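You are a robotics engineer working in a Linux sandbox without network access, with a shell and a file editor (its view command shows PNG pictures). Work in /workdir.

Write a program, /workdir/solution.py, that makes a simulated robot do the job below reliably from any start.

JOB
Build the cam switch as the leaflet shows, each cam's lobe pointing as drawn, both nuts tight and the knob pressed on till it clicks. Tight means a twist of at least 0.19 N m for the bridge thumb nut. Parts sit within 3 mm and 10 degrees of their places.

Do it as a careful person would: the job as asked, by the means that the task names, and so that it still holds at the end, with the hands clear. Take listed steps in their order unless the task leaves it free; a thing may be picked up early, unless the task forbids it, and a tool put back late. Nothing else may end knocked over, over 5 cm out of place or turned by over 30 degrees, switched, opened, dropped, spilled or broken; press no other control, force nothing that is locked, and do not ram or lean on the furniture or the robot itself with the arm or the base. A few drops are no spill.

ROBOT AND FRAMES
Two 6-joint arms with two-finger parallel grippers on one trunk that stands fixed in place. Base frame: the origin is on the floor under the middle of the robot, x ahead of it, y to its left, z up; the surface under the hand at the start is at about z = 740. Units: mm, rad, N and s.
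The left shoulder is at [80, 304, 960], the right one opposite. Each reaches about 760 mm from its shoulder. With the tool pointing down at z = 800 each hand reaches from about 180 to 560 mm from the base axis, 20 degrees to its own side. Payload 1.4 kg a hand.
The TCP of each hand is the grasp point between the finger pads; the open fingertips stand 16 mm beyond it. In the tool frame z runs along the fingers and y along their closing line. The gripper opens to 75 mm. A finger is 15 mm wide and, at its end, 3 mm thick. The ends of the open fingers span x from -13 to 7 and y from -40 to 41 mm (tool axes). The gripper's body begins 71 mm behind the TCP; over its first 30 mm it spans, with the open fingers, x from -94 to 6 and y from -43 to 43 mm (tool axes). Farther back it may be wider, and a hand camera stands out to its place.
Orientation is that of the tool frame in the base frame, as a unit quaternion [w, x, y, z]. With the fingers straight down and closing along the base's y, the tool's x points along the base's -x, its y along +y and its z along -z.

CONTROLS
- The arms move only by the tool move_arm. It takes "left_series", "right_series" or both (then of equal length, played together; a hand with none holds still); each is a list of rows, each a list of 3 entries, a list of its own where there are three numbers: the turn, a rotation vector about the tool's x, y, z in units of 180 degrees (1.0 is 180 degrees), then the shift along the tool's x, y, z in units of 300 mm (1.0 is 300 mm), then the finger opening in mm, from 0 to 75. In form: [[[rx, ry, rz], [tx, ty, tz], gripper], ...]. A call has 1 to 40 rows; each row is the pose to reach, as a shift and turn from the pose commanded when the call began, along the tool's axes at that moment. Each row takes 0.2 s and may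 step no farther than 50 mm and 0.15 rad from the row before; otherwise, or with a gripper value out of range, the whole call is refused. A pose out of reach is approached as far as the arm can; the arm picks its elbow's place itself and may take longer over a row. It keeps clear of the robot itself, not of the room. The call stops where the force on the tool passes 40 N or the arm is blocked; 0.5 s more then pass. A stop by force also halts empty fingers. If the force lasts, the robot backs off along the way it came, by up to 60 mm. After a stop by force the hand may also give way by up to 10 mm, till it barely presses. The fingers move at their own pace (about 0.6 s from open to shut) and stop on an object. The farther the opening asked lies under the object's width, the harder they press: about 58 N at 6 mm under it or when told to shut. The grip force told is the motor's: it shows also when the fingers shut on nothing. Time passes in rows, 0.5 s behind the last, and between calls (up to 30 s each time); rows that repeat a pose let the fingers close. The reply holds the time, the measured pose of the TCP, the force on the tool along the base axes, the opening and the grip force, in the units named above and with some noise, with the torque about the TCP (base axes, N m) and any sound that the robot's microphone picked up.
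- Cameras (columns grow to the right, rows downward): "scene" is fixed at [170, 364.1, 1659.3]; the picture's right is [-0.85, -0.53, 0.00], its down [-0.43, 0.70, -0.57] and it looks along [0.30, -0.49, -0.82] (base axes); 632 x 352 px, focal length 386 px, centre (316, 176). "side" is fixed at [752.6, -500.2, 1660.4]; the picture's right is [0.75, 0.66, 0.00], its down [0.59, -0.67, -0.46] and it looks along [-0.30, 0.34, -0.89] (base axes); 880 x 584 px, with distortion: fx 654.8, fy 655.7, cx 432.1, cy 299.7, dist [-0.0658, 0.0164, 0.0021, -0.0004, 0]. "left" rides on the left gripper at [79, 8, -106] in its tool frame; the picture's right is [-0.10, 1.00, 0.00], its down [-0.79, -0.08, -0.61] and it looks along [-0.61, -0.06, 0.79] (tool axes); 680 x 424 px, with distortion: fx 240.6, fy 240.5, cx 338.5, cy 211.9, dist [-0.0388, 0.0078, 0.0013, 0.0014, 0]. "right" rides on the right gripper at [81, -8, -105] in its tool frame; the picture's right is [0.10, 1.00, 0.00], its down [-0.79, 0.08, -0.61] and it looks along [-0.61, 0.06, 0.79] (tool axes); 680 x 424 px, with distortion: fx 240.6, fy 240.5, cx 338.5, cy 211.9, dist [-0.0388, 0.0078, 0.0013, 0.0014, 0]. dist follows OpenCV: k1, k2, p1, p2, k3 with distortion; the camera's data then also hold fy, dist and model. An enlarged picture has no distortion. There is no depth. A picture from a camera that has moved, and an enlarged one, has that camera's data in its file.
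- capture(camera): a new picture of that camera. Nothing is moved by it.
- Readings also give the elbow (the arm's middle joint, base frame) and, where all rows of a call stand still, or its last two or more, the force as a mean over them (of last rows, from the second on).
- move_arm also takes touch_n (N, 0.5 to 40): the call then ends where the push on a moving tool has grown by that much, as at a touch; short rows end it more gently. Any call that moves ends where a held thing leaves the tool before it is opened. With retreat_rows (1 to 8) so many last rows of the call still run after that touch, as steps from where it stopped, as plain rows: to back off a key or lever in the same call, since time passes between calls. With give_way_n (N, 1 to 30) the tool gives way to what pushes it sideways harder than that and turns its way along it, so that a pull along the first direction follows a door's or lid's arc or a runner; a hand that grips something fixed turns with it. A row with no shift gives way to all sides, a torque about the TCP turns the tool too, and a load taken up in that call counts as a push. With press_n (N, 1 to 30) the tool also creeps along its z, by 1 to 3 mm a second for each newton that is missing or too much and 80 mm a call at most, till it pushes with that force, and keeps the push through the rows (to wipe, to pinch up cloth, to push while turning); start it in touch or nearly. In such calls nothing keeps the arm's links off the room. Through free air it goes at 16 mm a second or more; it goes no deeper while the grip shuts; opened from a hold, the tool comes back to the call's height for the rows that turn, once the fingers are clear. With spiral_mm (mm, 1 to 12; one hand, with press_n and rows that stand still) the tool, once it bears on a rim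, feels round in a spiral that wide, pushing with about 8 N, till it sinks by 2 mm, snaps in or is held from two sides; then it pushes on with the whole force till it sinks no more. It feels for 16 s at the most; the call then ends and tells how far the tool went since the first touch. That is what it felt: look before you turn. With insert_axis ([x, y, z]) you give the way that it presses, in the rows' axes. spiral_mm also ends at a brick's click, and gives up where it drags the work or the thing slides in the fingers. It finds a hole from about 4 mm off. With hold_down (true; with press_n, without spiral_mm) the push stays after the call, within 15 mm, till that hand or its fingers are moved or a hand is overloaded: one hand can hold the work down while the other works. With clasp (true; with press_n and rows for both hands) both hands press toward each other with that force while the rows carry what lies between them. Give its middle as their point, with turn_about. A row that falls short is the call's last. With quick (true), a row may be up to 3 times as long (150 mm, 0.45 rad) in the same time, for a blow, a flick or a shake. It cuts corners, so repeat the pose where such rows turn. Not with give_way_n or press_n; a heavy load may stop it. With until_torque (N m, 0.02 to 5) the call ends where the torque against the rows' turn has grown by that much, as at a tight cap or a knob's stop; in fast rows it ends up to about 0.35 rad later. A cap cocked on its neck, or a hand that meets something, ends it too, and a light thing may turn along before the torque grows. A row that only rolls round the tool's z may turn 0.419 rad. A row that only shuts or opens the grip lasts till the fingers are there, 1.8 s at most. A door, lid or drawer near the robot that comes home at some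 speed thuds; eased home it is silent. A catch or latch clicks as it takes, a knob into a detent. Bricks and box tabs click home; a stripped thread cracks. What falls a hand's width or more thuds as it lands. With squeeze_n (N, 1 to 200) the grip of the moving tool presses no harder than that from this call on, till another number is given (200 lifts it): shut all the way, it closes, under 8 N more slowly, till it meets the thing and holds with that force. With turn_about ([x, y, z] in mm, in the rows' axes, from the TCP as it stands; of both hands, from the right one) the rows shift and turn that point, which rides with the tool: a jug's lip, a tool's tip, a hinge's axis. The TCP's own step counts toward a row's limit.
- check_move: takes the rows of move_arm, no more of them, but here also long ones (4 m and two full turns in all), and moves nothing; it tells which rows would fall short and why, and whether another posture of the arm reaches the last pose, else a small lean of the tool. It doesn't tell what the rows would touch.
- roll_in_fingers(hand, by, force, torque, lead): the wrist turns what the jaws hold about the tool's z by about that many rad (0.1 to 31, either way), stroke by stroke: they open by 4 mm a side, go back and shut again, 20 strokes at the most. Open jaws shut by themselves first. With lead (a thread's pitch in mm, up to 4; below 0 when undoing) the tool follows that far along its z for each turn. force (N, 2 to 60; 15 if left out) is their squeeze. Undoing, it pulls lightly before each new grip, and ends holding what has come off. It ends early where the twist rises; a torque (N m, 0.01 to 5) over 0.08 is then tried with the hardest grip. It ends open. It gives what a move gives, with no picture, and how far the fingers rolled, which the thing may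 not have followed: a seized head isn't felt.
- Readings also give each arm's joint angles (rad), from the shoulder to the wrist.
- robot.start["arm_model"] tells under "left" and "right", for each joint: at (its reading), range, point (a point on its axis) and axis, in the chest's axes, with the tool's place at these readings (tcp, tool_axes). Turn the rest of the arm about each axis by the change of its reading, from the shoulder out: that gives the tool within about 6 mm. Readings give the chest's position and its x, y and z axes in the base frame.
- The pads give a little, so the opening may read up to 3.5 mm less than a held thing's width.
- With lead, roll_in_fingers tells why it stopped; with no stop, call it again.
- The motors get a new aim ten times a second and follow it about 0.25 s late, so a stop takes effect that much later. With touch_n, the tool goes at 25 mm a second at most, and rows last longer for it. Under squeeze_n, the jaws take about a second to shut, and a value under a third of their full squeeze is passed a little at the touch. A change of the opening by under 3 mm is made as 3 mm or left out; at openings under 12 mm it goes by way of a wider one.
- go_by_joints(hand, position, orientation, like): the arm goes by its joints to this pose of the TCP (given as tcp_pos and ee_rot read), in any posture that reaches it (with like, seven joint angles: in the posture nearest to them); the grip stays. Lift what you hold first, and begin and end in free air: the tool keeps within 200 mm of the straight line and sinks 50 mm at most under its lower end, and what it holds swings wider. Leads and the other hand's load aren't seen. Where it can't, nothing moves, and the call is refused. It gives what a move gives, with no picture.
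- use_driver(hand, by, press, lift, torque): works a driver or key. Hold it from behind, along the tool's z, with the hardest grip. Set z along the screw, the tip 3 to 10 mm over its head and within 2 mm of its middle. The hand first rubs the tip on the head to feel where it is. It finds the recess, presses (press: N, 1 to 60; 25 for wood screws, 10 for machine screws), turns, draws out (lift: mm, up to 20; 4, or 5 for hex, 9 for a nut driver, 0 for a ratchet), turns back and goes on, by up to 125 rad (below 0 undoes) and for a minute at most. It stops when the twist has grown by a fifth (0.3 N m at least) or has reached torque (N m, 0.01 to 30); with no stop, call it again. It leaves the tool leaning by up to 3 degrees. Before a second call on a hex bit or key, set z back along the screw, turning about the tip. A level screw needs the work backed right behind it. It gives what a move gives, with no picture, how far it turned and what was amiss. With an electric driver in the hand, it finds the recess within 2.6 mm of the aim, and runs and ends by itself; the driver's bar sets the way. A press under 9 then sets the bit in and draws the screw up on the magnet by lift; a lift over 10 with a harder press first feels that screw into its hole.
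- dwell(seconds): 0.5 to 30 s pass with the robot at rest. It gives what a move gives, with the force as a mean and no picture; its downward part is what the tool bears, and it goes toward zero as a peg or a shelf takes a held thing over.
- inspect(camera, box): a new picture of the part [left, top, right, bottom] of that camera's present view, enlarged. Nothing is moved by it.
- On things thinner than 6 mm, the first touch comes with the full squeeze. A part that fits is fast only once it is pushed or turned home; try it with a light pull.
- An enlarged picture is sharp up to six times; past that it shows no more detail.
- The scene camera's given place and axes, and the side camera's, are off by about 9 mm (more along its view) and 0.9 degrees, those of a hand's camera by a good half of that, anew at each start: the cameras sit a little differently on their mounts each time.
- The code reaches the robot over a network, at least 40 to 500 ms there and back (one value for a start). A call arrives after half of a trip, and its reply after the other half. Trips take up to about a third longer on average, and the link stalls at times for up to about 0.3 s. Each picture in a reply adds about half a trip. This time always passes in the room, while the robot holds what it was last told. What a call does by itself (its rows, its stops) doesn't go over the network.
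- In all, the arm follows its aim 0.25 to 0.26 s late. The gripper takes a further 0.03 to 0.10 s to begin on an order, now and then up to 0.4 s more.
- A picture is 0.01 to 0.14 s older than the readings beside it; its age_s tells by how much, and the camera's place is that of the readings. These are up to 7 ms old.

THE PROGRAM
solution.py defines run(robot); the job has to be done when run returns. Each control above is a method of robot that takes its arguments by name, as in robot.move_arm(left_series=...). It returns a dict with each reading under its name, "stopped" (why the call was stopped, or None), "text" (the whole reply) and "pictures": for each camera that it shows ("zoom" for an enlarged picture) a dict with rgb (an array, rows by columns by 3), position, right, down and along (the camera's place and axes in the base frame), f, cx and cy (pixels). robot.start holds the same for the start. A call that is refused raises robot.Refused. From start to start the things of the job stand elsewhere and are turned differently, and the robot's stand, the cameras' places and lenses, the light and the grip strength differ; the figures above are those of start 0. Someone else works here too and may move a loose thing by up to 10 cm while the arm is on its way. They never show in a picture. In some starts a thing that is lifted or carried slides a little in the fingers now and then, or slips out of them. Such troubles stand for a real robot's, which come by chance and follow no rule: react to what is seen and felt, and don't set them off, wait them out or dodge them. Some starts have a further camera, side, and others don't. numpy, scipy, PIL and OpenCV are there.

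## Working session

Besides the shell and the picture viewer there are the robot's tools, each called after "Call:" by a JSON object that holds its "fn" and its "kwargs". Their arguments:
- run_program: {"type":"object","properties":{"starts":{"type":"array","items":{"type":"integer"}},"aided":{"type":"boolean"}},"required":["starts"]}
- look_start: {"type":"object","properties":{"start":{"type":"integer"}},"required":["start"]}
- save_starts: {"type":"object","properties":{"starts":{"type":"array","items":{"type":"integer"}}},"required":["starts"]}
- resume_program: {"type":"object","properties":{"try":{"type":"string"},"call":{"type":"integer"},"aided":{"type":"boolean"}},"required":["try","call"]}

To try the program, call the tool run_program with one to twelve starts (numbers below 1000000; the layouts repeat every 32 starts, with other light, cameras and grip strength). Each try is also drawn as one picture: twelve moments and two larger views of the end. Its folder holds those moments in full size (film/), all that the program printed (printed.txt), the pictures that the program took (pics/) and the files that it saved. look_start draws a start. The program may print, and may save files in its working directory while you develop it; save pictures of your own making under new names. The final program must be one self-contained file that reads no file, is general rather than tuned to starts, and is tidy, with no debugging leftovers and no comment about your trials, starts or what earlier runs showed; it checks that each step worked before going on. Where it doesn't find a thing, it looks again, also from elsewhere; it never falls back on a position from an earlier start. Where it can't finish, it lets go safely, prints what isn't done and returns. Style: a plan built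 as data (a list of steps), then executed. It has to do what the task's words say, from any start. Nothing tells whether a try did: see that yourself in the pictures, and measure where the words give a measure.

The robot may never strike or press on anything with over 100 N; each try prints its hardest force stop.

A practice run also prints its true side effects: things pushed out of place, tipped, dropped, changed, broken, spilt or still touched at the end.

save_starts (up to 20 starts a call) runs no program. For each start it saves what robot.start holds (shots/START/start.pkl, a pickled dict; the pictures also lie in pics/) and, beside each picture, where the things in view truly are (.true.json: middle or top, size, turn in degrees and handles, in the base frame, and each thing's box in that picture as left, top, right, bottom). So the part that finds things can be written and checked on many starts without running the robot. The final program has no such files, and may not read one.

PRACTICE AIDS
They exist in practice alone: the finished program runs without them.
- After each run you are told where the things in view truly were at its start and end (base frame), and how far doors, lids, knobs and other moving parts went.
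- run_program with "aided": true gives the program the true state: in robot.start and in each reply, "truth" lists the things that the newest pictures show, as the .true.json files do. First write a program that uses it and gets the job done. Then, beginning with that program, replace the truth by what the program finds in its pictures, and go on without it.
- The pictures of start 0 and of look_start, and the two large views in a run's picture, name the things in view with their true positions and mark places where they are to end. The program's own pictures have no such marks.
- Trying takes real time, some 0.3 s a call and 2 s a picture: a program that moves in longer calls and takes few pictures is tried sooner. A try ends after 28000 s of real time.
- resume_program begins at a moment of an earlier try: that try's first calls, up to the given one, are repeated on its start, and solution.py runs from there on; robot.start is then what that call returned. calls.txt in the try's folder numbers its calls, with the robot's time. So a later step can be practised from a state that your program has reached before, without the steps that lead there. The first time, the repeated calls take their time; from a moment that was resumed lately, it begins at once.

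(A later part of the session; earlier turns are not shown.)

```bash
cd /workdir; cat src/25_shapes.py src/27_kinds.py src/30_chain.py
```

```text
# ---------------------------------------------------------------- shapes
# The base's frame lies in the middle of the plate's underside, x toward the shaft. Each part's
# frame lies in its underside too, z up when it is seated.

BASE_HEIGHT = TABLE + 3.5  # it stands on feet
PLATE_TOP = 11.85
STUDS = [(-56, 0), (56, 0)]
SHAFT = (13, 0)
PIN_CENTRE = (-17, 0)
PIN_OFFSETS = np.array([(-5.15, -11.1), (5.15, 11.1)])
PIN_TIP, SHOULDER, SHAFT_TIP, STUD_TIP = 73.5, 75, 94, 95
AXIS = (0, 0)


def base_shape():
    shape = Shape()
    plate = rect(142.9, 82.9)
    shape.prism(level(plate, 0), level(plate, PLATE_TOP), (0.3, 0.1, 0.1), (20, 2))
    for screw in rect(124, 64):
        shape.circle(screw, 12.55, 4, 1.5, 16)
        shape.circle(screw, 12.55, 1.9, 0.7, 10)
    for stud in STUDS:
        hexagon = ring(6.03, 6, stud, 30)
        shape.prism(level(hexagon, PLATE_TOP), level(hexagon, SHOULDER), (1, 0.6, 0.3), (2, 12))
        shape.cone(stud, SHOULDER, 2.9, STUD_TIP - 1.2, 2.9, 0.7, 6)
        shape.cone(stud, STUD_TIP - 1.2, 2.9, STUD_TIP, 2)
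        shape.circle(stud, STUD_TIP, 2, 1, 12)
        shape.circle(stud, SHOULDER, 2.9, 0.3, 8)
    square = rect(10.03, 10.03, SHAFT)
    shape.prism(level(square, PLATE_TOP), level(square, 71), (1, 0.6, 0.3), (3, 12))
    shape.prism(level(square, 71), level(rect(5.9, 5.9, SHAFT), 74.9), (0.5, 1, 0), (2, 2))
    shape.cone(SHAFT, 74.9, 2.98, SHAFT_TIP - 1.5, 2.98, 1, 6)
    shape.cone(SHAFT, SHAFT_TIP - 1.5, 2.98, SHAFT_TIP, 2)
    shape.circle(SHAFT, SHAFT_TIP, 2, 1, 12)
    for pin in PIN_CENTRE + PIN_OFFSETS:
        shape.cone(pin, PLATE_TOP, 1.35, PIN_TIP - 1.3, 1.35, 1, 14)
        shape.cone(pin, PIN_TIP - 1.3, 1.35, PIN_TIP, 0.45, 0.5, 1)
        shape.circle(pin, PIN_TIP, 0.45, 0.4, 6)
        shape.circle(pin, PLATE_TOP, 1.35, 0.3, 6)
    shape.outline([(x, -42.1, 6.2 + z) for x, z in rect(68.8, 6.2)], 0.6, 6)  # the label
    return shape


def barrier_shape():
    shape = Shape()
    shape.prism(level(rect(20, 34), 0), level(rect(20, 34), 5), (1, 0.5, 0.7), (10, 2))
    for hole, z in product(PIN_OFFSETS, (0, 5)):
        shape.circle(hole, z, 1.86, 1, 12)
    return shape


def switch_shape():
    shape = Shape()
    shape.prism(level(rect(15.8, 27.7), 0), level(rect(15.8, 27.7), 10.15), (1, 1, 0.7), (10, 4))
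    for hole, z in product(PIN_OFFSETS, (0, 10.15)):
        shape.circle(hole, z, 1.88, 0.7, 12)
    for y in (-9, 0, 9):  # terminals
        for aside, z in ((0.3, 7.4), (-0.3, 7.4), (0, 2.1)):
            shape.line((-8.3, y + aside, z), (-15, y + aside, z), 0.7, 4)
        shape.line((-15, y, 2.1), (-15, y, 7.4), 0.7, 2)
    for z in (4.1, 7.25):  # lever
        shape.line((8.65, -12, z), (11.54, 12, z), 0.5, 10)
    shape.line((11.54, 12, 4.1), (11.54, 12, 7.25), 0.5, 2)
    return shape


def cam_shape():
    shape = Shape()
    shape.cone(AXIS, 0, 15, 12.1, 15, 1, 5)
    shape.cone(AXIS, 12.1, 10.05, 14.93, 10.05, 0.5, 1)
    shape.circle(AXIS, 0, 15.01, 0.8, 32, (35, 325))
    shape.circle(AXIS, 12.1, 14.8, 1, 32, (35, 325))
    shape.circle(AXIS, 12.1, 10.05, 0.3, 16)
    shape.circle(AXIS, 14.93, 10.05, 0.7, 24)
    lobe = [(12.7, -8.35), (20.11, -4.62), (22.19, -2.07), (22.19, 2.07), (20.11, 4.62), (12.7, 8.35)]
    foot, top = level(lobe, 0), level(lobe, 12.1)
    shape.solid(foot, top)
    for k, count in enumerate((5, 2, 2, 2, 5)):
        shape.line(foot[k], foot[k + 1], 1, count)
        shape.line(top[k], top[k + 1], 1.3, count)
        shape.line(foot[k], top[k], 0.3 * (k > 0), 3)
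    for z in (0, 14.93):
        shape.outline(level(rect(10.71, 10.71), z), 1.3, 6)
    return shape


def bridge_shape():
    shape = Shape()
    shape.prism(level(rect(135.7, 29.7), 0), level(rect(135.7, 29.7), 7.7), (1, 0.5, 0.6), (18, 2))
    for hole, z in product(STUDS + [SHAFT], (0, 7.7)):
        shape.circle(hole, z, 3.6, 1.2, 12)
    return shape


def nut_shape():
    shape = Shape()
    shape.cone(AXIS, 0, 7.6, 5.4, 7.6, 1, 3)
    shape.cone(AXIS, 5.4, 12.55, 14.2, 12.55, 1, 5)
    shape.cone(AXIS, 14.2, 12.55, 14.83, 11.92)
    for z, radius, weight, count in ((0, 7.61, 1, 20), (5.4, 7.61, 0.3, 16), (5.4, 12.55, 1, 32), (14.2, 12.56, 0.6, 32),
                                     (14.83, 11.92, 0.8, 32), (0, 3.84, 1, 12), (14.83, 3.84, 1, 12)):
        shape.circle(AXIS, z, radius, weight, count)
    return shape


def knob_shape():
    shape = Shape()
    shape.cone(AXIS, 0, 11.55, 0.7, 12.05)
    shape.cone(AXIS, 0.7, 12.25, 12.45, 12.25, 1, 8)
    shape.cone(AXIS, 12.45, 12.05, 16, 11, 1, 2)
    for z, radius, weight, count in ((0, 11.55, 1, 32), (0.7, 12.15, 0.5, 32), (12.45, 12.15, 0.7, 32), (16, 11, 1, 32),
                                     (0, 3.3, 1, 12)):
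        shape.circle(AXIS, z, radius, weight, count)
    return shape


@cache
def gripper_shape(opening, with_camera=False):
    """Fingers and body in the tool frame; the edges are those that the hand's camera sees."""
    shape = Shape()
    sections = [(16, -5, 3), (-11.4, -31.5, 7.1), (-36, -55, 17), (-52, -94, 23), (-71, -94, 30)]  # z, back, thickness
    for side in (-1, 1):
        def on(x, depth, z):
            return x, side * (opening / 2 + depth), z
        for pair in zip(sections, sections[1:]):
            shape.solid([on(x, depth, z) for z, back, thick in pair for x in (back, 7) for depth in (0, thick)])
        shape.line(on(7, 3.04, 13.5), on(7, 7.08, -9.44), 1, 12)
        shape.line(on(7, 7.08, -11.44), on(7.42, 16.58, -35), 1, 12)
        shape.line(on(6.4, 0.5, 15.4), on(6.4, 2, 15.4), 2, 3)
        shape.line(on(3, 0.1, 14.56), on(-0.95, 0.1, 14.56), opening > 45, 6)
        shape.line(on(-4.95, 0.1, 14), on(-22, 0.1, -5), opening > 45, 12)
    shape.solid(level(rect(100, 86, (-44, 0)), -71), level(rect(100, 86, (-44, 0)), -170))
    if with_camera:
        shape.solid([(x, y, z) for x, z in ((6, -106), (72, -98), (98, -114), (90, -136), (6, -136)) for y in (-22, 22)])
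    return shape


BASE = base_shape()


# ---------------------------------------------------------------- the kinds of parts

PAD = np.array([1.5, 0, 10.5])  # the middle of the pads' ends in the tool frame
ROLLS = np.arange(0, 360, 6)
ALONG_X, ALONG_Y, ALONG_Z = rz(90), rz(0), rx(90)  # frames whose y is a closing line
ROUND = rz(np.arange(0, 360, 15))


@dataclass(frozen=True, eq=False)
class Kind:
    name: str
    shape: Shape
    tone: tuple  # brightness, red against blue and green against both, as logarithms relative to the table's
    tolerance: tuple
    area: float  # as seen from above
    jaws: list  # (middle, closing line, width, half the height of the gripped faces, cost)
    spins: np.ndarray  # poses in its own frame that look and serve alike
    faces: list  # (turn, degrees by which it may be off and still drop onto that face)

    @cached_property
    def middle(self):
        return (self.shape.corners.min(0) + self.shape.corners.max(0)) / 2

    @property
    def round(self):
        return len(self.spins) > 2

    @cached_property
    def radius(self):
        return norm(self.shape.corners - self.middle, axis=1).max()

    @property
    def reach(self):
        """How far out the holes lie that its heading has to bring over their posts."""
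        return 0 if self.round else 0.6 * self.radius

    @cached_property
    def grips(self):
        """Tool poses in the part's frame, by jaw, side and roll."""
        return np.array([pose(middle) @ pose(R=line @ side @ ry(ROLLS)) @ pose(-PAD)
                         for middle, line, *_ in self.jaws for side in rz([0, 180])])

    @cached_property
    def jaw_data(self):
        """Width, half height and cost, in step with the grips."""
        return np.repeat([jaw[2:] for jaw in self.jaws], 2, axis=0).T[..., None]

    def like(self, T, other):
        """The pose T; that of a round part is spun to match the other."""
        M = inv(T) @ other
        return T @ pose(R=spin(2, np.arctan2(M[1, 0] - M[0, 1], M[0, 0] + M[1, 1]))) if self.round else T

    def lowest(self, T):
        return at(T, self.shape.corners)[:, 2].min()

    def foot(self, T):
        return np.r_[at(T, self.middle)[:2], self.lowest(T)]

    def lying(self, place, R):
        """The pose in which it is turned by R and stands on a place."""
        T = pose(place - R @ self.middle, R)
        return shifted(T, UP * (place[2] - self.lowest(T)))


def cam_kind(colour, tone, tolerance=(0.25, 0.3, 0.12)):
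    jaws = [((3.6, 0, 6), ALONG_X, 37.2, 6, 0)] + [((0, 0, 6), rz(skew), 30, 6, abs(skew) / 200) for skew in (0, -25, 25)]
    return Kind(f"{colour} cam", cam_shape(), tone, tolerance, 900, jaws, pose(R=rz([0])), [(rx(0), 24), (rx(180), 12)])


DARK = (-0.65, 0.04, -0.03), (0.22, 0.12, 0.06)
TIPPED = [(rx(0), 24), (ry(90), 12), (ry(-90), 12), (rx(180), 24)]
BARRIER = Kind("barrier", barrier_shape(), (0.1, 0.8, -0.12), (0.25, 0.25, 0.08), 720,
               [((0, 0, 2.5), ALONG_Y, 34, 2.5, 0), ((0, 0, 2.5), ALONG_X, 20, 2.5, 0.1)], pose(R=rz([0, 180])),
               [(rx(0), 24), (rx(180), 24)])
SWITCH = Kind("switch", switch_shape(), *DARK, 600,
              [((0, 0, 5), ALONG_Y, 27.7, 5, 0), ((-2.5, 0, 5), ALONG_X, 25, 3, 4)] + [((0, 0, 5), rz(skew), 32, 5, 2.5) for skew in (-25, 25)], pose(R=rz([0])),
              [(rx(0), 24), (rx(180), 24)])
RED_CAM = cam_kind("red", (-0.23, 1.0, -0.48))
YELLOW_CAM = cam_kind("yellow", (0, 1.32, 0.44))
BLUE_CAM = cam_kind("blue", (-0.21, -0.94, -0.12))
WHITE_CAM = cam_kind("white", (0.52, 0.09, -0.01), (0.08, 0.06, 0.04))
BRIDGE = Kind("bridge", bridge_shape(), (0.42, 0.04, -0.04), (0.13, 0.035, 0.04), 4000,
              [((x, 0, 3.85), ALONG_Y, 29.7, 3.85, cost) for x, cost in ((-12, 0), (-33, 0.6), (33, 0.6))]
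              + [((0, 0, 3.85), rz(skew), 44, 3.85, 2.5) for skew in (-32, 32)],
              pose([(0, 0, 0), (0, 0, 7.7)], rx([0, 180])), [(rx(0), 12)])
NUT = Kind("thumb nut", nut_shape(), (0.05, 1.1, 0.3), (0.35, 0.35, 0.12), 560,
           [((0, 0, 10), ALONG_Y, 25, 4, 0), ((0, 0, 7.4), ALONG_Z, 14.8, 5, 0.5)], pose(R=ROUND),
           TIPPED + [(ry(47), 0), (ry(-47), 0)])
KNOB = Kind("knob", knob_shape(), *DARK, 600,
            [((0, 0, 9), ALONG_Y, 24.4, 3.5, 0), ((0, 0, 8), ALONG_Z, 16, 7, 0.5)], pose(R=ROUND), TIPPED)


# ---------------------------------------------------------------- arms

MOVING_JOINTS = [0, 1, 3, 4, 5, 6]
LEAST_ELBOW = np.radians(40)  # the readings stray far from the truth on a straighter arm


class Chain:
    """Closed-form kinematics. The joints are swing, shoulder, elbow, pitch, yaw and roll."""

    def __init__(self, start, side):
        model = start["arm_model"][side]
        chest = pose(start["chest position"], np.array(start["chest axes"]).T)
        upright = np.array([0, 0, 0, 0, np.pi / 2, 0])
        motion, points = chest, []
        for joint, angle in zip(MOVING_JOINTS, upright):
            point, axis = np.array(model["point"][joint]), unit(np.array(model["axis"][joint]))
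            points.append(at(motion, point))
            motion = motion @ about(point, turn(axis * (angle - model["at"][joint])))
        swing, shoulder, elbow, pitch, yaw, roll = points
        wrist = np.array([roll[0], swing[1], yaw[2]])
        self.foot = np.array([swing[0], swing[1], 0])
        self.shoulder = (shoulder - self.foot)[[0, 2]]
        self.links = np.array([norm(elbow - shoulder), norm(pitch - elbow), wrist[2] - pitch[2]])
        self.crook = np.arctan2(elbow[0] - pitch[0], pitch[2] - elbow[2])
        self.tool = at(motion, model["tcp"]) - wrist
        self.limit = np.abs(np.array(model["range"])[MOVING_JOINTS] - upright[:, None]).min(1)

    def forward(self, q):
        lean = np.cumsum(q[..., 1:4], -1) - [0, self.crook, 0]
        out, up = self.shoulder[0] + np.sin(lean) @ self.links, self.shoulder[1] + np.cos(lean) @ self.links
        R = spin(2, q[..., 0]) @ spin(1, lean[..., 2]) @ spin(0, q[..., 4]) @ spin(2, q[..., 5])
        wrist = np.stack([out * np.cos(q[..., 0]), out * np.sin(q[..., 0]), up], -1)
        return pose(self.foot + wrist + R @ self.tool, R)

    def stretch(self, q):
        return self.links[0] * np.sin(q[1]) + self.links[1] * np.sin(q[1] + q[2] - self.crook)

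    def joints(self, T):
        """The joint angles for poses; beyond reach the elbow comes out straight."""
        x, y, z = np.moveaxis(T[..., :3, 3] - T[..., :3, :3] @ self.tool - self.foot, -1, 0)
        swing = np.arctan2(y, x)
        R = spin(2, -swing) @ T[..., :3, :3]
        lean = np.arctan2(R[..., 0, 2], R[..., 2, 2]) % (2 * np.pi)
        upper, fore, hand = self.links
        out = np.hypot(x, y) - self.shoulder[0] - hand * np.sin(lean)
        up = z - self.shoulder[1] - hand * np.cos(lean)
        bend = np.arccos(np.clip((out ** 2 + up ** 2 - upper ** 2 - fore ** 2) / (2 * upper * fore), -1, 1))
        shoulder = np.arctan2(out, up) - np.arctan2(fore * np.sin(bend), upper + fore * np.cos(bend))
        elbow = bend + self.crook
        return np.stack([swing, shoulder, elbow, lean - shoulder - elbow,
                         -np.arcsin(np.clip(R[..., 1, 2], -1, 1)), np.arctan2(R[..., 1, 0], R[..., 1, 1])], -1)

    def slack(self, q):
        """The least angle left to any joint's end."""
        room = self.limit - np.abs(q) - 0.09
        room[..., 2] = np.minimum(q[..., 2] - LEAST_ELBOW, 2.5 - q[..., 2])
        return room.min(-1)
```

```bash
cd /workdir; cat src/40_hand.py src/50_calib.py
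```

```text
# How far each joint's aim has to lead it before it moves, upward and downward in its reading,
# and how much farther for each metre that the arm is stretched out.
FRICTION = np.radians([[0.5, 0.55, 0.9, 0.95, 0.95, 0.8], [-0.5, -0.5, -1.15, -1.0, -0.95, -0.85]])
FRICTION_GROWTH = np.radians([[0, 2.45, 0, 0, 0, 0], [0, -3.3, 0, 0, 0, 0]])
# A one-row pulse moves a joint by this share of its size beyond a threshold.
PULSE_GAIN = np.array([1, 1, 1, 0.5, 0.48, 0.42])
PULSE_THRESHOLD = np.radians([0, 0, 0, 1.05, 1.3, 1.15])
STIFFNESS = np.array([80, 80, 80, 10, 10, 10])  # N m for each rad that a joint is off its aim
WRIST, FINE = [3, 4, 5], [1, 3, 4, 5]
CARRY_HEIGHT = 885.0


def camera_pose(picture):
    axes = np.array([picture["right"], picture["down"], picture["along"]]).T
    return pose(picture["position"], Rotation.from_matrix(axes).as_matrix())


def row_lengths(A, B):
    """How many rows of move_arm it takes from one pose to another."""
    return max(norm(B[:3, 3] - A[:3, 3]) / 48, norm(turn_of(inv(A) @ B)) / 0.145)


class Hand:
    """One arm with its gripper and camera. Poses given to and by it are true ones, not readings."""

    def __init__(self, robot, side):
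        self.robot, self.side = robot, side
        self.sign = 1 if side == "left" else -1
        self.chain = Chain(robot.start, side)
        self.errors = np.zeros(15)  # joint offsets behind the tool's turn, those behind its place, a shift
        self.friction = np.zeros((2, 6))  # what this arm has beyond the usual
        self.take_in(robot.start)
        self.aim, self.aim_known = self.read, False
        self.opening = 75
        self.lens = robot.start["pictures"][side]
        self.mount = self.stated_mount = inv(self.read) @ camera_pose(self.lens)
        self.looks = 0
        self.base = None  # where this hand last saw the base
        self.grip = None  # the tool's pose in the frame of the part that it holds

    # ---- where it is

    def take_in(self, reply):
        self.read = pose(reply[self.side + "_tcp_pos"],
                         Rotation.from_quat(np.roll(reply[self.side + "_ee_rot"], -1)).as_matrix())
        self.width = reply[self.side + "_gripper_width"]
        self.reply = reply

    @property
    def q(self):
        return self.chain.joints(self.read)

    @property
    def tool(self):
        return self.forward(self.q)

    def forward(self, q, errors=None):
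        turned, placed, shift = np.split(self.errors if errors is None else errors, [6, 12])
        return pose(self.chain.forward(q + placed)[..., :3, 3] + shift, self.chain.forward(q + turned)[..., :3, :3])

    def joints(self, T):
        read = T
        for _ in range(3):
            q = self.chain.joints(read)
            read, got = self.chain.forward(q), self.forward(q)
            read = pose(read[..., :3, 3] + T[..., :3, 3] - got[..., :3, 3], (read @ inv(got) @ T)[..., :3, :3])
        return self.chain.joints(read)

    def slack(self, T):
        return np.minimum(self.chain.slack(self.joints(T)), self.chain.slack(self.chain.joints(T)))

    # ---- seeing

    def look(self, points):
        """An enlarged picture of the place that the points span."""
        local = at(inv(self.tool @ self.mount), points)
        flat = np.clip(local[:, :2] / np.maximum(local[:, 2:], 1), -1.6, 1.6)
        square = (flat ** 2).sum(1, keepdims=True)
        k1, k2 = self.lens["dist"][:2]
        pixels = flat * (1 + k1 * square + k2 * square ** 2) * self.lens["f"] + [self.lens["cx"], self.lens["cy"]]
        size = np.array(self.lens["rgb"].shape[1::-1])
        low, high = np.clip(pixels.min(0), 0, size), np.clip(pixels.max(0), 0, size)
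        half = np.maximum((high - low) / 2, size / 12)
        middle = np.clip((low + high) / 2, half, size - half)
        box = np.r_[middle - half, middle + half].round(1).tolist()
        picture = self.robot.inspect(camera=self.side, box=box)["pictures"]["zoom"]
        self.looks += 1
        self.stated_mount = blend(self.stated_mount, inv(self.read) @ camera_pose(picture), 1 / min(self.looks, 15))
        self.read = camera_pose(picture) @ inv(self.stated_mount)
        return View(picture, self.tool @ self.mount)

    def fingers(self):
        """The gripper as a screen for fits."""
        return gripper_shape(round(self.width * 2) / 2), self.tool

    # ---- moving

    def send(self, aims, openings=None, **options):
        """Plays joint aims as rows, filled in and split into calls as the limits ask."""
        rows, last = [], self.aim
        for q, opening in zip(aims, [self.opening] * len(aims) if openings is None else openings):
            T = self.chain.forward(q)
            count = max(1, int(np.ceil(row_lengths(last, T))))
            rows += [(blend(last, T, k / count), opening) for k in range(1, count + 1)]
            last = T
        while rows:
            batch, rows = rows[:40], rows[40:]
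            steps = [(inv(self.aim) @ T, opening) for T, opening in batch]
            series = [[(turn_of(S) / np.pi).tolist(), (S[:3, 3] / 300).tolist(), float(opening)] for S, opening in steps]
            self.take_in(self.robot.move_arm(**{self.side + "_series": series}, **options))
            self.aim, self.opening = batch[-1]
            if self.reply["stopped"] or "out of reach" in self.reply["text"]:
                self.aim, self.aim_known = self.read, False
                return False
        return True

    def ramp(self, poses, start, pace=0.8):
        """Joint aims that ease along poses from the joints at start, each leading its joint by the friction."""
        path = [start] + list(self.joints(np.array(poses)))
        read = self.chain.forward(np.array(path))
        marks = np.cumsum([0] + [row_lengths(A, B) + 1e-6 for A, B in zip(read, read[1:])])
        strides = np.r_[0.4, 0.8, np.ones(max(0, int(np.ceil(marks[-1] / pace - 2.1)))), 0.55, 0.25, 0.1]
        stops = np.cumsum(strides) / strides.sum() * marks[-1]
        qs = np.array([np.interp(stops, marks, joint) for joint in np.transpose(path)]).T
        aims, way, held = [], np.zeros(6), start.copy()
        for q in qs:
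            due = np.abs(q - held) > np.radians(0.15)
            way[due], held[due] = np.sign(q - held)[due], q[due]
            leads = FRICTION + self.friction + FRICTION_GROWTH * self.chain.stretch(q) / 1000
            aims.append(q + np.select([way > 0, way < 0], leads))
        return aims + aims[-1:] * 2 + [qs[-1]]

    def pressing(self, q, force):
        """How far the joints' aims have to lead for the pads to press down with that force."""
        heights = (self.chain.forward(q + 1e-3 * np.eye(7, 6)) @ [*PAD, 1])[:, 2]
        return force * (heights[6] - heights[:6]) / STIFFNESS

    @property
    def twist(self):
        """The lesser of two measures of the torque about the upright: the reading, and how far the wrist lags."""
        lag = self.chain.joints(self.aim)[5] - self.q[5]
        return min(abs(self.reply[self.side + "_ft_torque"][2]), abs(STIFFNESS[5] * lag))

    def follow(self, poses, free=True, opening=None, push=0):
        """Goes along poses, changing the opening at the highest. A free move also teaches the friction."""
        aims = self.ramp(poses, self.q)
        aims[:-1] = [q + self.pressing(q, push) for q in aims[:-1]]
        heights = self.chain.forward(np.array(aims))[:, 2, 3]
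        risen = np.maximum.accumulate(heights > heights.max() - 8)
        if not self.send(aims, np.where(risen, self.opening if opening is None else opening, self.opening)):
            raise Trouble(f"the {self.side} arm was stopped on its way")
        if free:
            lead, short = aims[-2] - aims[-1], np.clip(aims[-1] - self.q, -0.008, 0.008)
            self.friction = np.clip(self.friction + 0.2 * short * [lead > 0, lead < 0], -0.009, 0.009)

    @staticmethod
    def line(A, B):
        count = int(np.ceil(row_lengths(A, B) * 2)) + 1
        return [blend(A, B, k / count) for k in range(1, count + 1)]

    def glide(self, *goals, **options):
        """Goes along straight lines through the goals."""
        self.follow([T for A, B in zip([self.tool, *goals], goals) for T in self.line(A, B)], **options)

    def climb(self, T):
        """Poses from T straight up to carrying height, drawn in toward the shoulder only where reach asks."""
        inward = unit((self.chain.foot - T[:3, 3]) * [1, 1, 0])
        ups = np.arange(0, max(1, CARRY_HEIGHT + 5 - T[2, 3]), 10)
        poses = shifted(T, ups[:, None, None] * UP + np.outer(np.arange(0, 120, 3), inward))
        return list(poses[np.arange(len(ups)), np.argmax(np.minimum(self.slack(poses), min(0.01, self.slack(T))), 1)])

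    def travel(self, goal, opening=None):
        """Goes up, over everything that stands on the table and down to the goal."""
        if self.slack(goal) < -0.05:
            raise Trouble(f"a place is out of the {self.side} arm's reach")
        if not self.aim_known:
            self.send(self.ramp(self.climb(self.tool), self.q))
            self.fix_aim()
        up, down = self.climb(self.tool), self.climb(goal)[::-1]
        share = np.linspace(0, 1, 20)[1:-1, None]
        over = self.forward(self.joints(up[-1]) * (1 - share) + self.joints(down[0]) * share)
        over[:, 2, 3] = np.maximum(over[:, 2, 3], min(up[-1][2, 3], down[0][2, 3]))
        self.follow(up + list(over) + down, opening=opening)

    def fix_aim(self):
        """Rows count from the robot's own aim; after a stop it is set anew, in free air."""
        here = self.read
        try:
            self.take_in(self.robot.go_by_joints(
                hand=self.side, position=here[:3, 3].tolist(), like=list(self.reply[self.side + "_joint angles"]),
                orientation=np.roll(Rotation.from_matrix(here[:3, :3]).as_quat(), 1).tolist()))
            self.aim, self.aim_known = here, True
        except self.robot.Refused:
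            pass

    def steps_to(self, goal, point):
        """Shoulder and wrist steps that bring a point of the tool and its heading to the goal's.

        Also gives how far each of these steps moves the point."""
        q, here = self.q, self.tool
        moves = np.array([np.r_[at(T, point) - at(here, point), turn_of(T @ inv(here))[2]]
                          for T in [*self.forward(q + np.eye(6)[FINE] * 1e-3), goal]])
        steps, shifts = np.zeros(6), np.zeros((6, 3))
        steps[FINE] = np.linalg.solve(moves[:4].T, moves[4]) * 1e-3
        shifts[FINE] = moves[:4, :3] * steps[FINE, None] * 1e3
        return steps, shifts

    def line_up(self, goal, point, tolerance, reach=12):
        """Nudges the wrist till the shoulder alone would bring the tool to the goal.

        Reach is how far the work extends from the point. Says whether it was lined up already."""
        for count in range(3):
            steps, shifts = self.steps_to(goal, point)
            miss = norm(shifts[WRIST].sum(0)) + reach * abs(steps[5])
            trace('  lineup', count, miss, np.degrees(steps[FINE]), shifts[1, 2])
            if miss < tolerance:
                break
            steps[:3] = 0
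            due = np.abs(steps) * [0, 0, 0, 250, 170, 45 + reach] > tolerance / 4
            size = np.minimum(np.abs(steps) / PULSE_GAIN + PULSE_THRESHOLD, np.radians(4.5))
            q = self.q
            self.send([q + due * np.sign(steps) * size, q + due * steps])
        return count == 0

    def swung(self, T, height):
        """Where the shoulder alone takes a tool pose when it lifts the fingertips by that height."""
        q, step = self.joints(T), np.eye(6)[1] * 1e-3
        return self.forward(q + step * height / (at(self.forward(q + step), PAD) - at(T, PAD))[2])

    def sink(self, depth):
        self.follow([self.swung(self.tool, -depth)], free=False)

    def set_opening(self, opening, **options):
        self.send([self.q] * 2, [self.opening, opening], **options)

    def shut(self, squeeze=200):
        self.set_opening(0, squeeze_n=squeeze)

    def park(self):
        rest = pose([300, self.sign * 330, 960], pointing(0, 5))
        if norm(self.tool[:3, 3] - rest[:3, 3]) > 60:
            self.travel(rest)


# ---------------------------------------------------------------- learning the robot's errors

BASE_MIDDLE = np.array([0, 0, 45.0])
BASE_SPAN = np.vstack([level(rect(150, 90), 0), level(rect(124, 20), 100)])


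def span(middle, reach):
    """The corners of a cube."""
    return middle + reach * np.array(list(product((-1, 1), repeat=3)))


def levelled(base):
    return pose(at(base, BASE_MIDDLE) - BASE_MIDDLE, rz(heading(base[:3, 0])))


def viewing(hand, point, yaw, tilt, distance, ahead=14):
    """The tool pose that has the point in sight, so many degrees clear of the fingertips.

    The tilt is raised as far as reach asks."""
    R = pointing(yaw, tilt + np.arange(0, 50, 3))
    sight = R @ ry(ahead) @ hand.mount[:3, 2]
    poses = pose(point - distance * sight - R @ hand.mount[:3, 3], R)
    return poses[np.argmax(np.minimum(hand.slack(poses), 0.25))]


def learn_mount(hand):
    """Finds where the camera sits by looking at the fingers over the bare table."""
    for place in ([320, 280], [310, 200], [310, 370]):
        hand.travel(pose([place[0], hand.sign * place[1], 900], pointing(0, -10)))
        sights = []
        for opening in (70, 46, 20):
            hand.set_opening(opening)
            view = hand.look(at(hand.tool, [(7, y, z) for y in (-54, 54) for z in (-40, 34)]))
            view.camera = hand.mount
            sights.append((gripper_shape(hand.width), view))
        guesses = shifted(pose(), np.outer(np.arange(-12, 13, 3), hand.mount[:3, 2]))
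        fits = [fit(sights, pose(at(T, [5, 0, 10]) - [5, 0, 10]), (10, 6, 3, 3), spread=[8] * 3 + [0.4] * 3)
                for T in search(sights[0][0], guesses, sights[0][1], 40, 1)[:3]]
        T, score = max(fits, key=score_of)
        trace('mount', hand.side, T[:3, 3], np.degrees(turn_of(T)), [round(f[1], 2) for f in fits])
        if score > 0.45:
            hand.mount = inv(T) @ hand.mount
            return
    raise Trouble(f"the {hand.side} camera does not show its fingers clearly")


def find_base(hand, shape):
    """Tries every turn and place of the base in a wide picture. Gives the picture and the pose."""
    for y, yaw in ((0, -25), (120, -5), (-120, -40), (0, 0)):
        middle = np.array([510, hand.sign * y, BASE_HEIGHT])
        hand.travel(viewing(hand, middle + 30 * UP, hand.sign * yaw, 12, 400, 18))
        view = hand.look(middle + np.vstack([level(rect(230, 560), z) for z in (0, 100)]))
        guesses = [pose(middle + [0, aside, 0], R) for aside in range(-180, 181, 90) for R in rz(np.arange(0, 360, 8))]
        T, score = best_of(shape, guesses, view, 70, 1, [hand.fingers()], 10)
        view = hand.look(at(T, BASE_SPAN * 1.3))
        guesses = [shifted(T @ pose(R=R), T[:3, 2] * z) for R in rz([-5, 0, 5, 175, 180, 185]) for z in (-15, 0, 15)]
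        T, score = best_of(shape, guesses, view, 50, 2, [hand.fingers()], 12)
        trace('find base', hand.side, T[:3, 3], heading(T[:3, 0]), score)
        if score > 0.55:
            return view, T
    raise Trouble(f"the {hand.side} camera does not find the base")


def calibrate(hands):
    """Looks at the base from several sides with each hand and learns how far the readings are off."""
    sightings = []
    for hand in hands:
        learn_mount(hand)
        view, base = find_base(hand, BASE)
        sightings.append((hand, hand.q, inv(view.camera) @ base))
        learn_errors(hands, sightings, base)
        outward = heading(hand.base[:3, 3] - hand.chain.foot)
        for yaw, tilt, distance in ((-35, 10, 290), (0, 25, 270), (35, 10, 290), (0, 0, 270)):
            stand = viewing(hand, at(hand.base, BASE_MIDDLE), outward + yaw, tilt, distance)
            if hand.slack(stand) > 0.05:
                hand.travel(stand)
                view = hand.look(at(hand.base, BASE_SPAN * 1.15))
                base, score = track(BASE, [view], hand.base, 20, [hand.fingers()])
                trace('base view', score)
                if score > 0.4:
                    sightings.append((hand, hand.q, inv(view.camera) @ base))
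                    learn_errors(hands, sightings, hand.base)
        hand.park()


def learn_errors(hands, sightings, base):
    """Fits the arms' errors and the base's place to sightings of (hand, joints, base in the camera's frame)."""
    def base_at(x):
        return pose([x[0], x[1], BASE_HEIGHT], rz(x[2]))

    def misses(x):
        errors = dict(zip(hands, x[3:].reshape(-1, 15) * scale))
        out = [x[3:]]
        for hand, q, seen in sightings:
            M = inv(base_at(x)) @ hand.forward(q, errors[hand]) @ hand.mount @ seen
            out += [at(M, BASE_MIDDLE) - BASE_MIDDLE, np.degrees(turn_of(M)) / 0.25]
        return np.concatenate(out)

    scale = np.r_[np.radians([0.7, 0.01, 0.01, 3, 3, 4] + [0.7] * 6), 8, 8, 8]
    start = np.r_[base[:2, 3], heading(base[:, 0]), np.concatenate([hand.errors / scale for hand in hands])]
    best = least_squares(misses, start, loss="soft_l1", f_scale=2)
    for hand, errors in zip(hands, best.x[3:].reshape(-1, 15)):
        hand.errors, hand.base = errors * scale, base_at(best.x)
    trace('errors', np.abs(best.fun[30:]).reshape(-1, 6).max(1), best.x[:3])
```

```bash
cd /workdir; cat src/60_find.py src/70_grips.py
```

```text
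# ---------------------------------------------------------------- finding parts

CELL = 2.0
BOARD, CLUTTER = 8.0, 28.0  # heights of the boards, and the most that a loose thing reaches, over the table
LEAFLET_SLOPE = 2.2


def tones_of(view):
    red, green, blue = np.moveaxis(np.log(view.image + 6), -1, 0)
    return np.dstack([(red + green + blue) / 3, red - blue, green - (red + blue) / 2])


def silhouette(view, shape, T, grow=1):
    mask = np.zeros(view.size[::-1], np.uint8)
    for corners in shape.pieces:
        local = at(inv(view.camera) @ T, corners)
        if local[:, 2].min() > 5:
            cv2.fillConvexPoly(mask, cv2.convexHull(view.project(local).round().astype(np.int32)), 1)
    return cv2.dilate(mask, np.ones((2 * grow + 1,) * 2, np.uint8)) > 0


class Survey:
    """What a wide picture tells of a stretch of the table: where things are and how high they stand."""

    def __init__(self, view, screens, middle):
        self.view, self.origin = view, np.array([190, middle - 340])
        self.grid = self.origin + CELL * np.stack(np.mgrid[:295, :340], -1)
        self.hidden = np.any([silhouette(view, *screen, 3) for screen in screens], axis=0)
        tones = tones_of(view)
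        self.table_tone = np.median(self.flat(tones, 0)[self.flat(~self.hidden, 0) > 0], axis=0)
        self.tones = tones - self.table_tone

    def flat(self, image, height):
        """The picture laid out on the grid as if all in it were at that height."""
        pixels = self.view.pixel(np.dstack([self.grid, np.full(self.grid.shape[:2], TABLE + height)]))
        return cv2.remap(image.astype(np.float32), pixels.astype(np.float32), None, cv2.INTER_LINEAR)

    def spots(self, kind):
        """Places that have the kind's colour over about its area, the likeliest first."""
        alike = (norm((self.tones - kind.tone) / kind.tolerance, axis=-1) < 1.9) & ~self.hidden
        mask = ndimage.binary_fill_holes(ndimage.binary_closing(self.flat(alike, 13) > 0.5))
        mask = ndimage.binary_opening(mask, np.ones((4, 4)))
        (labels, count), depth = ndimage.label(mask), CELL * ndimage.distance_transform_edt(mask)
        spots = []
        for label in range(1, count + 1):
            cells = self.grid[labels == label]
            share, place = len(cells) * CELL ** 2 / kind.area, cells.mean(0)
            thin = np.log(8 / min(8, depth[labels == label].max()))
            if 0.12 < share < 6 and place[0] < 700:
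                spots.append((max(abs(np.log(share)), 0.5) + 2 * thin + place[0] / 500, np.r_[place, TABLE + 13]))
        return [place for _, place in sorted(spots, key=lambda spot: spot[0])]

    def heights(self, without=None):
        """Heights over the table of the ground and of all that stands on it, leaving one (shape, pose) out."""
        bright, warm, green = np.moveaxis(cv2.blur(self.tones, (3, 3)), -1, 0)
        contrast = bright - cv2.medianBlur(np.uint8(np.clip(bright * 100 + 128, 0, 255)), 61) / 100 + 1.28
        bare = (np.abs(green) < 0.07) & (warm > -0.1) & (warm < 0.24) & (bright > -0.6) & (contrast > -0.33)
        bare &= (contrast < 0.09) | ((warm > 0.1) & (bright < 0.38))
        unknown = self.hidden | (silhouette(self.view, *without, 3) if without else False)
        thing = ndimage.binary_closing(ndimage.binary_opening(~bare & ~unknown, np.ones((4, 4))), np.ones((7, 7)))
        bare &= ~ndimage.binary_dilation(thing, iterations=3)
        nearest = ndimage.distance_transform_edt(~bare | unknown, return_distances=False, return_indices=True)
        board = ndimage.binary_opening((warm > 0.075)[tuple(nearest)], np.ones((9, 9)))
        ground = BOARD * (self.flat(board, BOARD) > 0.5)
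        top, standing = ground.copy(), np.ones(ground.shape, bool)
        for height in np.arange(4, CLUTTER + 1, 4):
            standing &= (height <= ground) | (self.flat(thing, height) > 0.5)
            top[standing] = np.maximum(top[standing], height)
        leaflet = ndimage.binary_closing((top > ground) & (self.grid[..., 0] > 660), np.ones((5, 5)))
        leaflet = ndimage.binary_opening(ndimage.binary_fill_holes(leaflet), np.ones((18, 18)))
        return ground, top + LEAFLET_SLOPE * CELL * np.cumsum(np.maximum.accumulate(leaflet, 0), 0)

    def cells(self, points):
        index = ((points[..., :2] - self.origin) / CELL).round().astype(int)
        return tuple(np.moveaxis(np.clip(index, 0, np.array(self.grid.shape[:2]) - 1), -1, 0))

    def surroundings(self, kind, T):
        """Heights round a part, as a function of the offset from its foot."""
        ground, top = self.heights((kind.shape, T))
        eye, middle = self.view.camera[:3, 3], at(T, kind.middle)
        corners = at(T, kind.shape.corners)
        low = corners[corners[:, 2] < corners[:, 2].min() + 1]
        for support in (0, BOARD):
            place = eye + (middle - eye) * (TABLE + support - eye[2]) / (kind.lowest(T) - eye[2])
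            if ground[self.cells(place + (low - middle) * 0.8)].mean() < 0.4 * BOARD:
                break
        top = ndimage.maximum_filter(top, 3) - support
        return lambda offsets: top[self.cells(place + offsets)]


def bare_table(offsets):
    return np.zeros(offsets.shape[:-1])


def has_colour(kind, view, T, table_tone):
    inner = at(T, kind.middle + 0.6 * (kind.shape.corners - kind.middle))
    pixels = view.pixel(inner)
    x, y = pixels[view.inside(pixels)].round().astype(int).T
    return len(x) > 3 and norm((np.median(tones_of(view)[y, x], 0) - table_tone - kind.tone) / kind.tolerance) < 3.5


def recognise(kind, view, place, radius, screens):
    """Tries every way that the part may lie or lean near a place. Gives the best pose and its score."""
    scale = view.f / norm(place - view.camera[:3, 3])
    step = 4 if kind.radius > 40 else 12
    leans = [turn(np.radians(angle) * np.r_[way, 0]) for angle in ((10,) if kind.radius > 40 else (20, 38))
             for way in ring(1, 8)]
    yaws = rz(np.arange(0, 360, step))
    groups = [(0, yaws[:1] if kind.round else yaws), (0.02, leans if kind.round else [a @ b for a in leans for b in yaws])]
    groups += [(0.04, yaws @ face) for face, _ in kind.faces[1:]]
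    found = []
    for doubt, turns in groups:
        guesses = [pose(place - R @ kind.middle, R) for R in turns]
        for T in search(kind.shape, guesses, view, radius * scale, max(2, round(scale / 1.7)), screens)[:4]:
            T, score = fit([(kind.shape, view)], T, (9, 5, 3, 3), screens, [30] * 3 + [12] * 3)
            found.append((T, score - doubt))
        if max([score for _, score in found], default=0) > 0.8:
            break
    return max(found, key=score_of, default=(None, 0))


# ---------------------------------------------------------------- choosing grips
# Every choice has a cost that stands for its risk; what cannot be done costs inf.

REST_SPOTS = [(345, y, TABLE) for y in (-170, 0, 170)]
REST_COST = 2.0
HOVER = 14.0
MOST_LEAN = 52
STROKE_STEP = 5  # degrees
TIP_CORNERS = np.array([(7, 0, 16), (-5, 0, 16)]) - PAD
WOBBLES = np.array([about(PAD, R) for R in (rx(0), rx(8), rx(-8), rz(10), rz(-10))])
WOBBLE_COSTS = np.array([0, 0.7, 0.7, 0.7, 0.7])


@cache
def gripper_points(opening):
    return gripper_shape(opening, True).samples(5, 5)


@cache
def assembly(count):
    """The base with the parts of the first so many steps on it. They have some play, so their edges count less."""
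    shape = base_shape()
    for step in PLAN[:count]:
        shape.add(step.kind.shape, step.seat, 0.2)
    return shape


@cache
def skyline(count):
    return assembly(count).samples(9, np.array([2.5, 2.5, 1e3]))


def reach_cost(hand, tools):
    cost = np.full(tools.shape[:-2], np.inf)
    upright = lean(tools) < MOST_LEAN
    slack = hand.slack(tools[upright])
    cost[upright] = np.where(slack > 0.02, np.maximum(0, 0.6 - 3 * slack), np.inf)
    return cost


def rise(tools, opening, floor):
    """How far tools have to rise to clear a floor; what lies farther from the tips keeps more distance."""
    local = gripper_points(round(opening))
    points = local @ tools[:, :3, :3].transpose(0, 2, 1) + tools[:, None, :3, 3]
    return (floor(points) - points[..., 2] + 0.06 * (16 - local[:, 2])).max(1, initial=-np.inf)


def floor_round(hand, foot, surroundings):
    def floor(points):
        x, y, _ = np.moveaxis(np.abs(at(inv(hand.base), points)), -1, 0)
        base = BASE_HEIGHT + np.select([(x < 68) & (y < 28), (x < 75) & (y < 45)], [104, 16], -50)
        return np.maximum(foot[2] + surroundings(points - foot), base)
    return floor


def upward(tools):
    """The steepest way out of a grip: square to the closing line."""
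    way = UP - tools[..., 2, 1, None] * tools[..., :3, 1]
    return way / np.maximum(norm(way, axis=-1, keepdims=True), 1e-6)


def grasps(hand, kind, T, tools, later, surroundings):
    """Rates tool poses, indexed [..., jaw, roll], for taking a part at pose T.

    Gives their costs, the poses raised clear of the floor, and the openings to come with."""
    floor = floor_round(hand, kind.foot(T), surroundings)
    width, half, cost = (np.broadcast_to(data, tools.shape[:-2]).copy() for data in kind.jaw_data)
    cost += later + reach_cost(hand, tools) + np.maximum(0, lean(tools) - 25) / 50 + 1.5 * tools[..., 2, 1] ** 2
    cost[cost > np.sort(cost, axis=None)[:1200][-1]] = np.inf
    tools, openings = tools.copy(), width + 16
    for size in np.unique(width[np.isfinite(cost)]):
        some = np.isfinite(cost) & (width == size)
        way = upward(tools[some])
        shut, tight, roomy, wide = (rise(tools[some], size + 2 * gap, floor) / way[:, 2] for gap in (0, 4.5, 8, 12))
        lift = np.maximum(np.maximum(shut, tight) + 1, 0)
        overlap = half[some] - lift - (TIP_CORNERS @ tools[some][:, :3, :3].transpose(0, 2, 1) @ way[..., None]).min((1, 2))
        cost[some] += np.where(overlap > 2.5, 0.15 * np.maximum(0, 7 - overlap), np.inf)
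        cost[some] += 0.6 * (roomy > lift) + 0.2 * (wide > lift) + 0.05 * np.maximum(0, lift - 4)
        openings[some] -= 7 * (roomy > lift)
        tools[some] = shifted(tools[some], way * (lift - np.clip(6.5 - overlap, 0, 2.5))[:, None])
    return cost, tools, openings


@cache
def rests_of(kind):
    """The poses in which a part may be set down on the table, and by how much it may lean there."""
    rests = [(kind.lying(np.array(spot, float), yaw @ face), play) for spot in REST_SPOTS
             for yaw in rz(np.arange(0, 360, 30)) for face, play in kind.faces if play]
    return tuple(np.array(column) for column in zip(*rests))


@cache
def rest_costs(hand, kind):
    return np.array([grasps(hand, kind, T, T @ kind.grips, 0, bare_table)[0] for T in rests_of(kind)[0]])


def seatings(hand, number, grips, width):
    """Rates grips for seating a step's part. Gives costs and the heights to let go at, by spin and grip."""
    step = PLAN[number]
    tools = step.seat @ step.kind.spins[:, None] @ grips
    cost = reach_cost(hand, hand.base @ tools) + reach_cost(hand, hand.base @ shifted(tools, UP * (step.travel + 2 * HOVER)))
    cost += np.maximum(0, lean(tools) - 20) / 25
    cost[cost > np.sort(cost, axis=None)[:400][-1]] = np.inf
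    some, drop = np.isfinite(cost), np.full(cost.shape, step.stop)
    for opening in (width + 2.5, width + 13):
        shape, low = gripper_shape(round(opening * 2) / 2, True), []
        for T in inv(tools[some]):
            enter, leave = shape.crossings(at(T, skyline(number)), T[:3, 2], 0.8)
            low.append(-np.min(enter, where=enter < leave, initial=np.inf))
        around = rise(tools[some], opening, lambda p: np.where((np.abs(p[..., :2]) < [85, 55]).all(-1), PLATE_TOP, CLUTTER))
        drop[some] = np.max([drop[some], low, around], axis=0)
    return np.where(drop <= step.most_drop, cost + drop / 20, np.inf), drop


def best_stroke(hands, step):
    """The hand and the run of grips with which it turns a round part on its post best: far, and with little lean."""
    angles, tilts, options = np.arange(75, -76, -STROKE_STEP), np.arange(0, 45, 3), []
    half = len(angles) // 2
    for hand in hands:
        seat = hand.base @ step.seat
        outward = heading(seat[:3, 3] - hand.chain.foot) - heading(seat[:3, 0])
        grips = pose([0, 0, 11.5], rz(angles) @ pointing(outward, tilts)[:, None]) @ pose(-PAD)
        free = np.minimum(*(hand.slack(shifted(seat, UP * height) @ grips) for height in (0, step.stop + 1))) > 0.04
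        for tilt, run, count in zip(tilts, grips, np.cumprod((free & free[:, ::-1])[:, half:], 1).sum(1)):
            if count > 4:
                options.append((tilt / 25 + 10 / count, hand, run[half - count + 1:half + count]))
    if not options:
        raise Trouble(f"the {step.kind.name} cannot be reached on its post")
    return min(options, key=lambda option: option[0])[1:]


class Route:
    """The cost that is left once a hand has a step's part in some grip, with rests on the table if need be."""

    def __init__(self, hands, number):
        self.number, self.kind = number, PLAN[number].kind
        kind, plays = self.kind, rests_of(self.kind)[1][:, None, None]
        seated = {hand: np.array([seatings(hand, number, grips, width)[0].min(0)
                                  for grips, (width,) in zip(kind.grips, kind.jaw_data[0])]) for hand in hands}
        release = {hand: np.min([np.where(abs(tip) <= plays, np.roll(rest_costs(hand, kind), tip // 6, -1) + abs(tip) / 40, np.inf)
                                 for tip in range(-24, 25, 6)], axis=0) for hand in hands}
        self.left = seated
        for _ in range(3):
            self.from_rest = REST_COST + np.min([(rest_costs(hand, kind) + self.left[hand]).min((1, 2)) for hand in hands], axis=0)
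            self.left = {hand: np.minimum(seated[hand], (release[hand] + self.from_rest[:, None, None]).min(0)) for hand in hands}

    def grasp(self, hand, T, surroundings, near=None):
        """The best way to take the part at pose T, as (cost, tool pose, opening); near is a tool pose to keep to."""
        tools = (T @ self.kind.spins)[:, None, None, None] @ self.kind.grips @ WOBBLES[:, None, None]
        later = self.left[hand] + WOBBLE_COSTS[:, None, None]
        if near is not None:
            later = later + 0.5 * np.arccos(np.clip(((tools[..., :3, :3] * near[:3, :3]).sum((-1, -2)) - 1) / 2, -1, 1))
        cost, tools, openings = grasps(hand, self.kind, T, tools, later, surroundings)
        best = np.unravel_index(cost.argmin(), cost.shape)
        return cost[best], tools[best], openings[best]

    def seating(self, hand):
        """The best way to seat the held part, as (cost, spin, height over the seat to let go at)."""
        cost, drop = seatings(hand, self.number, hand.grip[None], hand.width + 2)
        return cost.min(), self.kind.spins[cost.argmin()], drop.flat[cost.argmin()]

    def resting(self, hand):
        """The best way to set the held part down, as (cost, tool pose, pose it will lie in).

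        Where none leads on to the seat, it is laid down anyhow."""
        kind, tool = self.kind, pose([345, hand.sign * 170, TABLE], pointing(0, 10))
        lift = max(TABLE - kind.lowest(tool @ inv(hand.grip)), *rise(tool[None], hand.width + 12, lambda points: TABLE))
        options = [(1e3, shifted(tool, UP * lift), None)]
        spun = kind.spins @ hand.grip
        grip = spun[np.argmax(np.abs(spun[:, 1, 1]))] if kind.round else hand.grip
        for rest, play, later in zip(*rests_of(kind), self.from_rest):
            if np.isfinite(later):
                tools = rest @ grip @ pose(PAD) @ pose(R=ry(np.arange(-play, play + 1, 6))) @ pose(-PAD)
                parts = tools @ inv(grip)
                tips = np.degrees(np.arccos(np.clip((parts @ inv(rest))[:, 2, 2], -1, 1)))
                tools = shifted(tools, np.outer([TABLE - kind.lowest(T) for T in parts], UP))
                fall = np.maximum(rise(tools, hand.width + 12, floor_round(hand, kind.foot(rest), bare_table)), 0)
                cost = later + reach_cost(hand, tools) + tips / 40 + np.maximum(0, lean(tools) - 25) / 50
                cost += np.where(fall < 8, np.maximum(fall - 3, 0) / 5, np.inf)
                options.append((cost.min(), shifted(tools, np.outer(fall, UP))[cost.argmin()], rest))
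        return min(options, key=lambda option: option[0])
```

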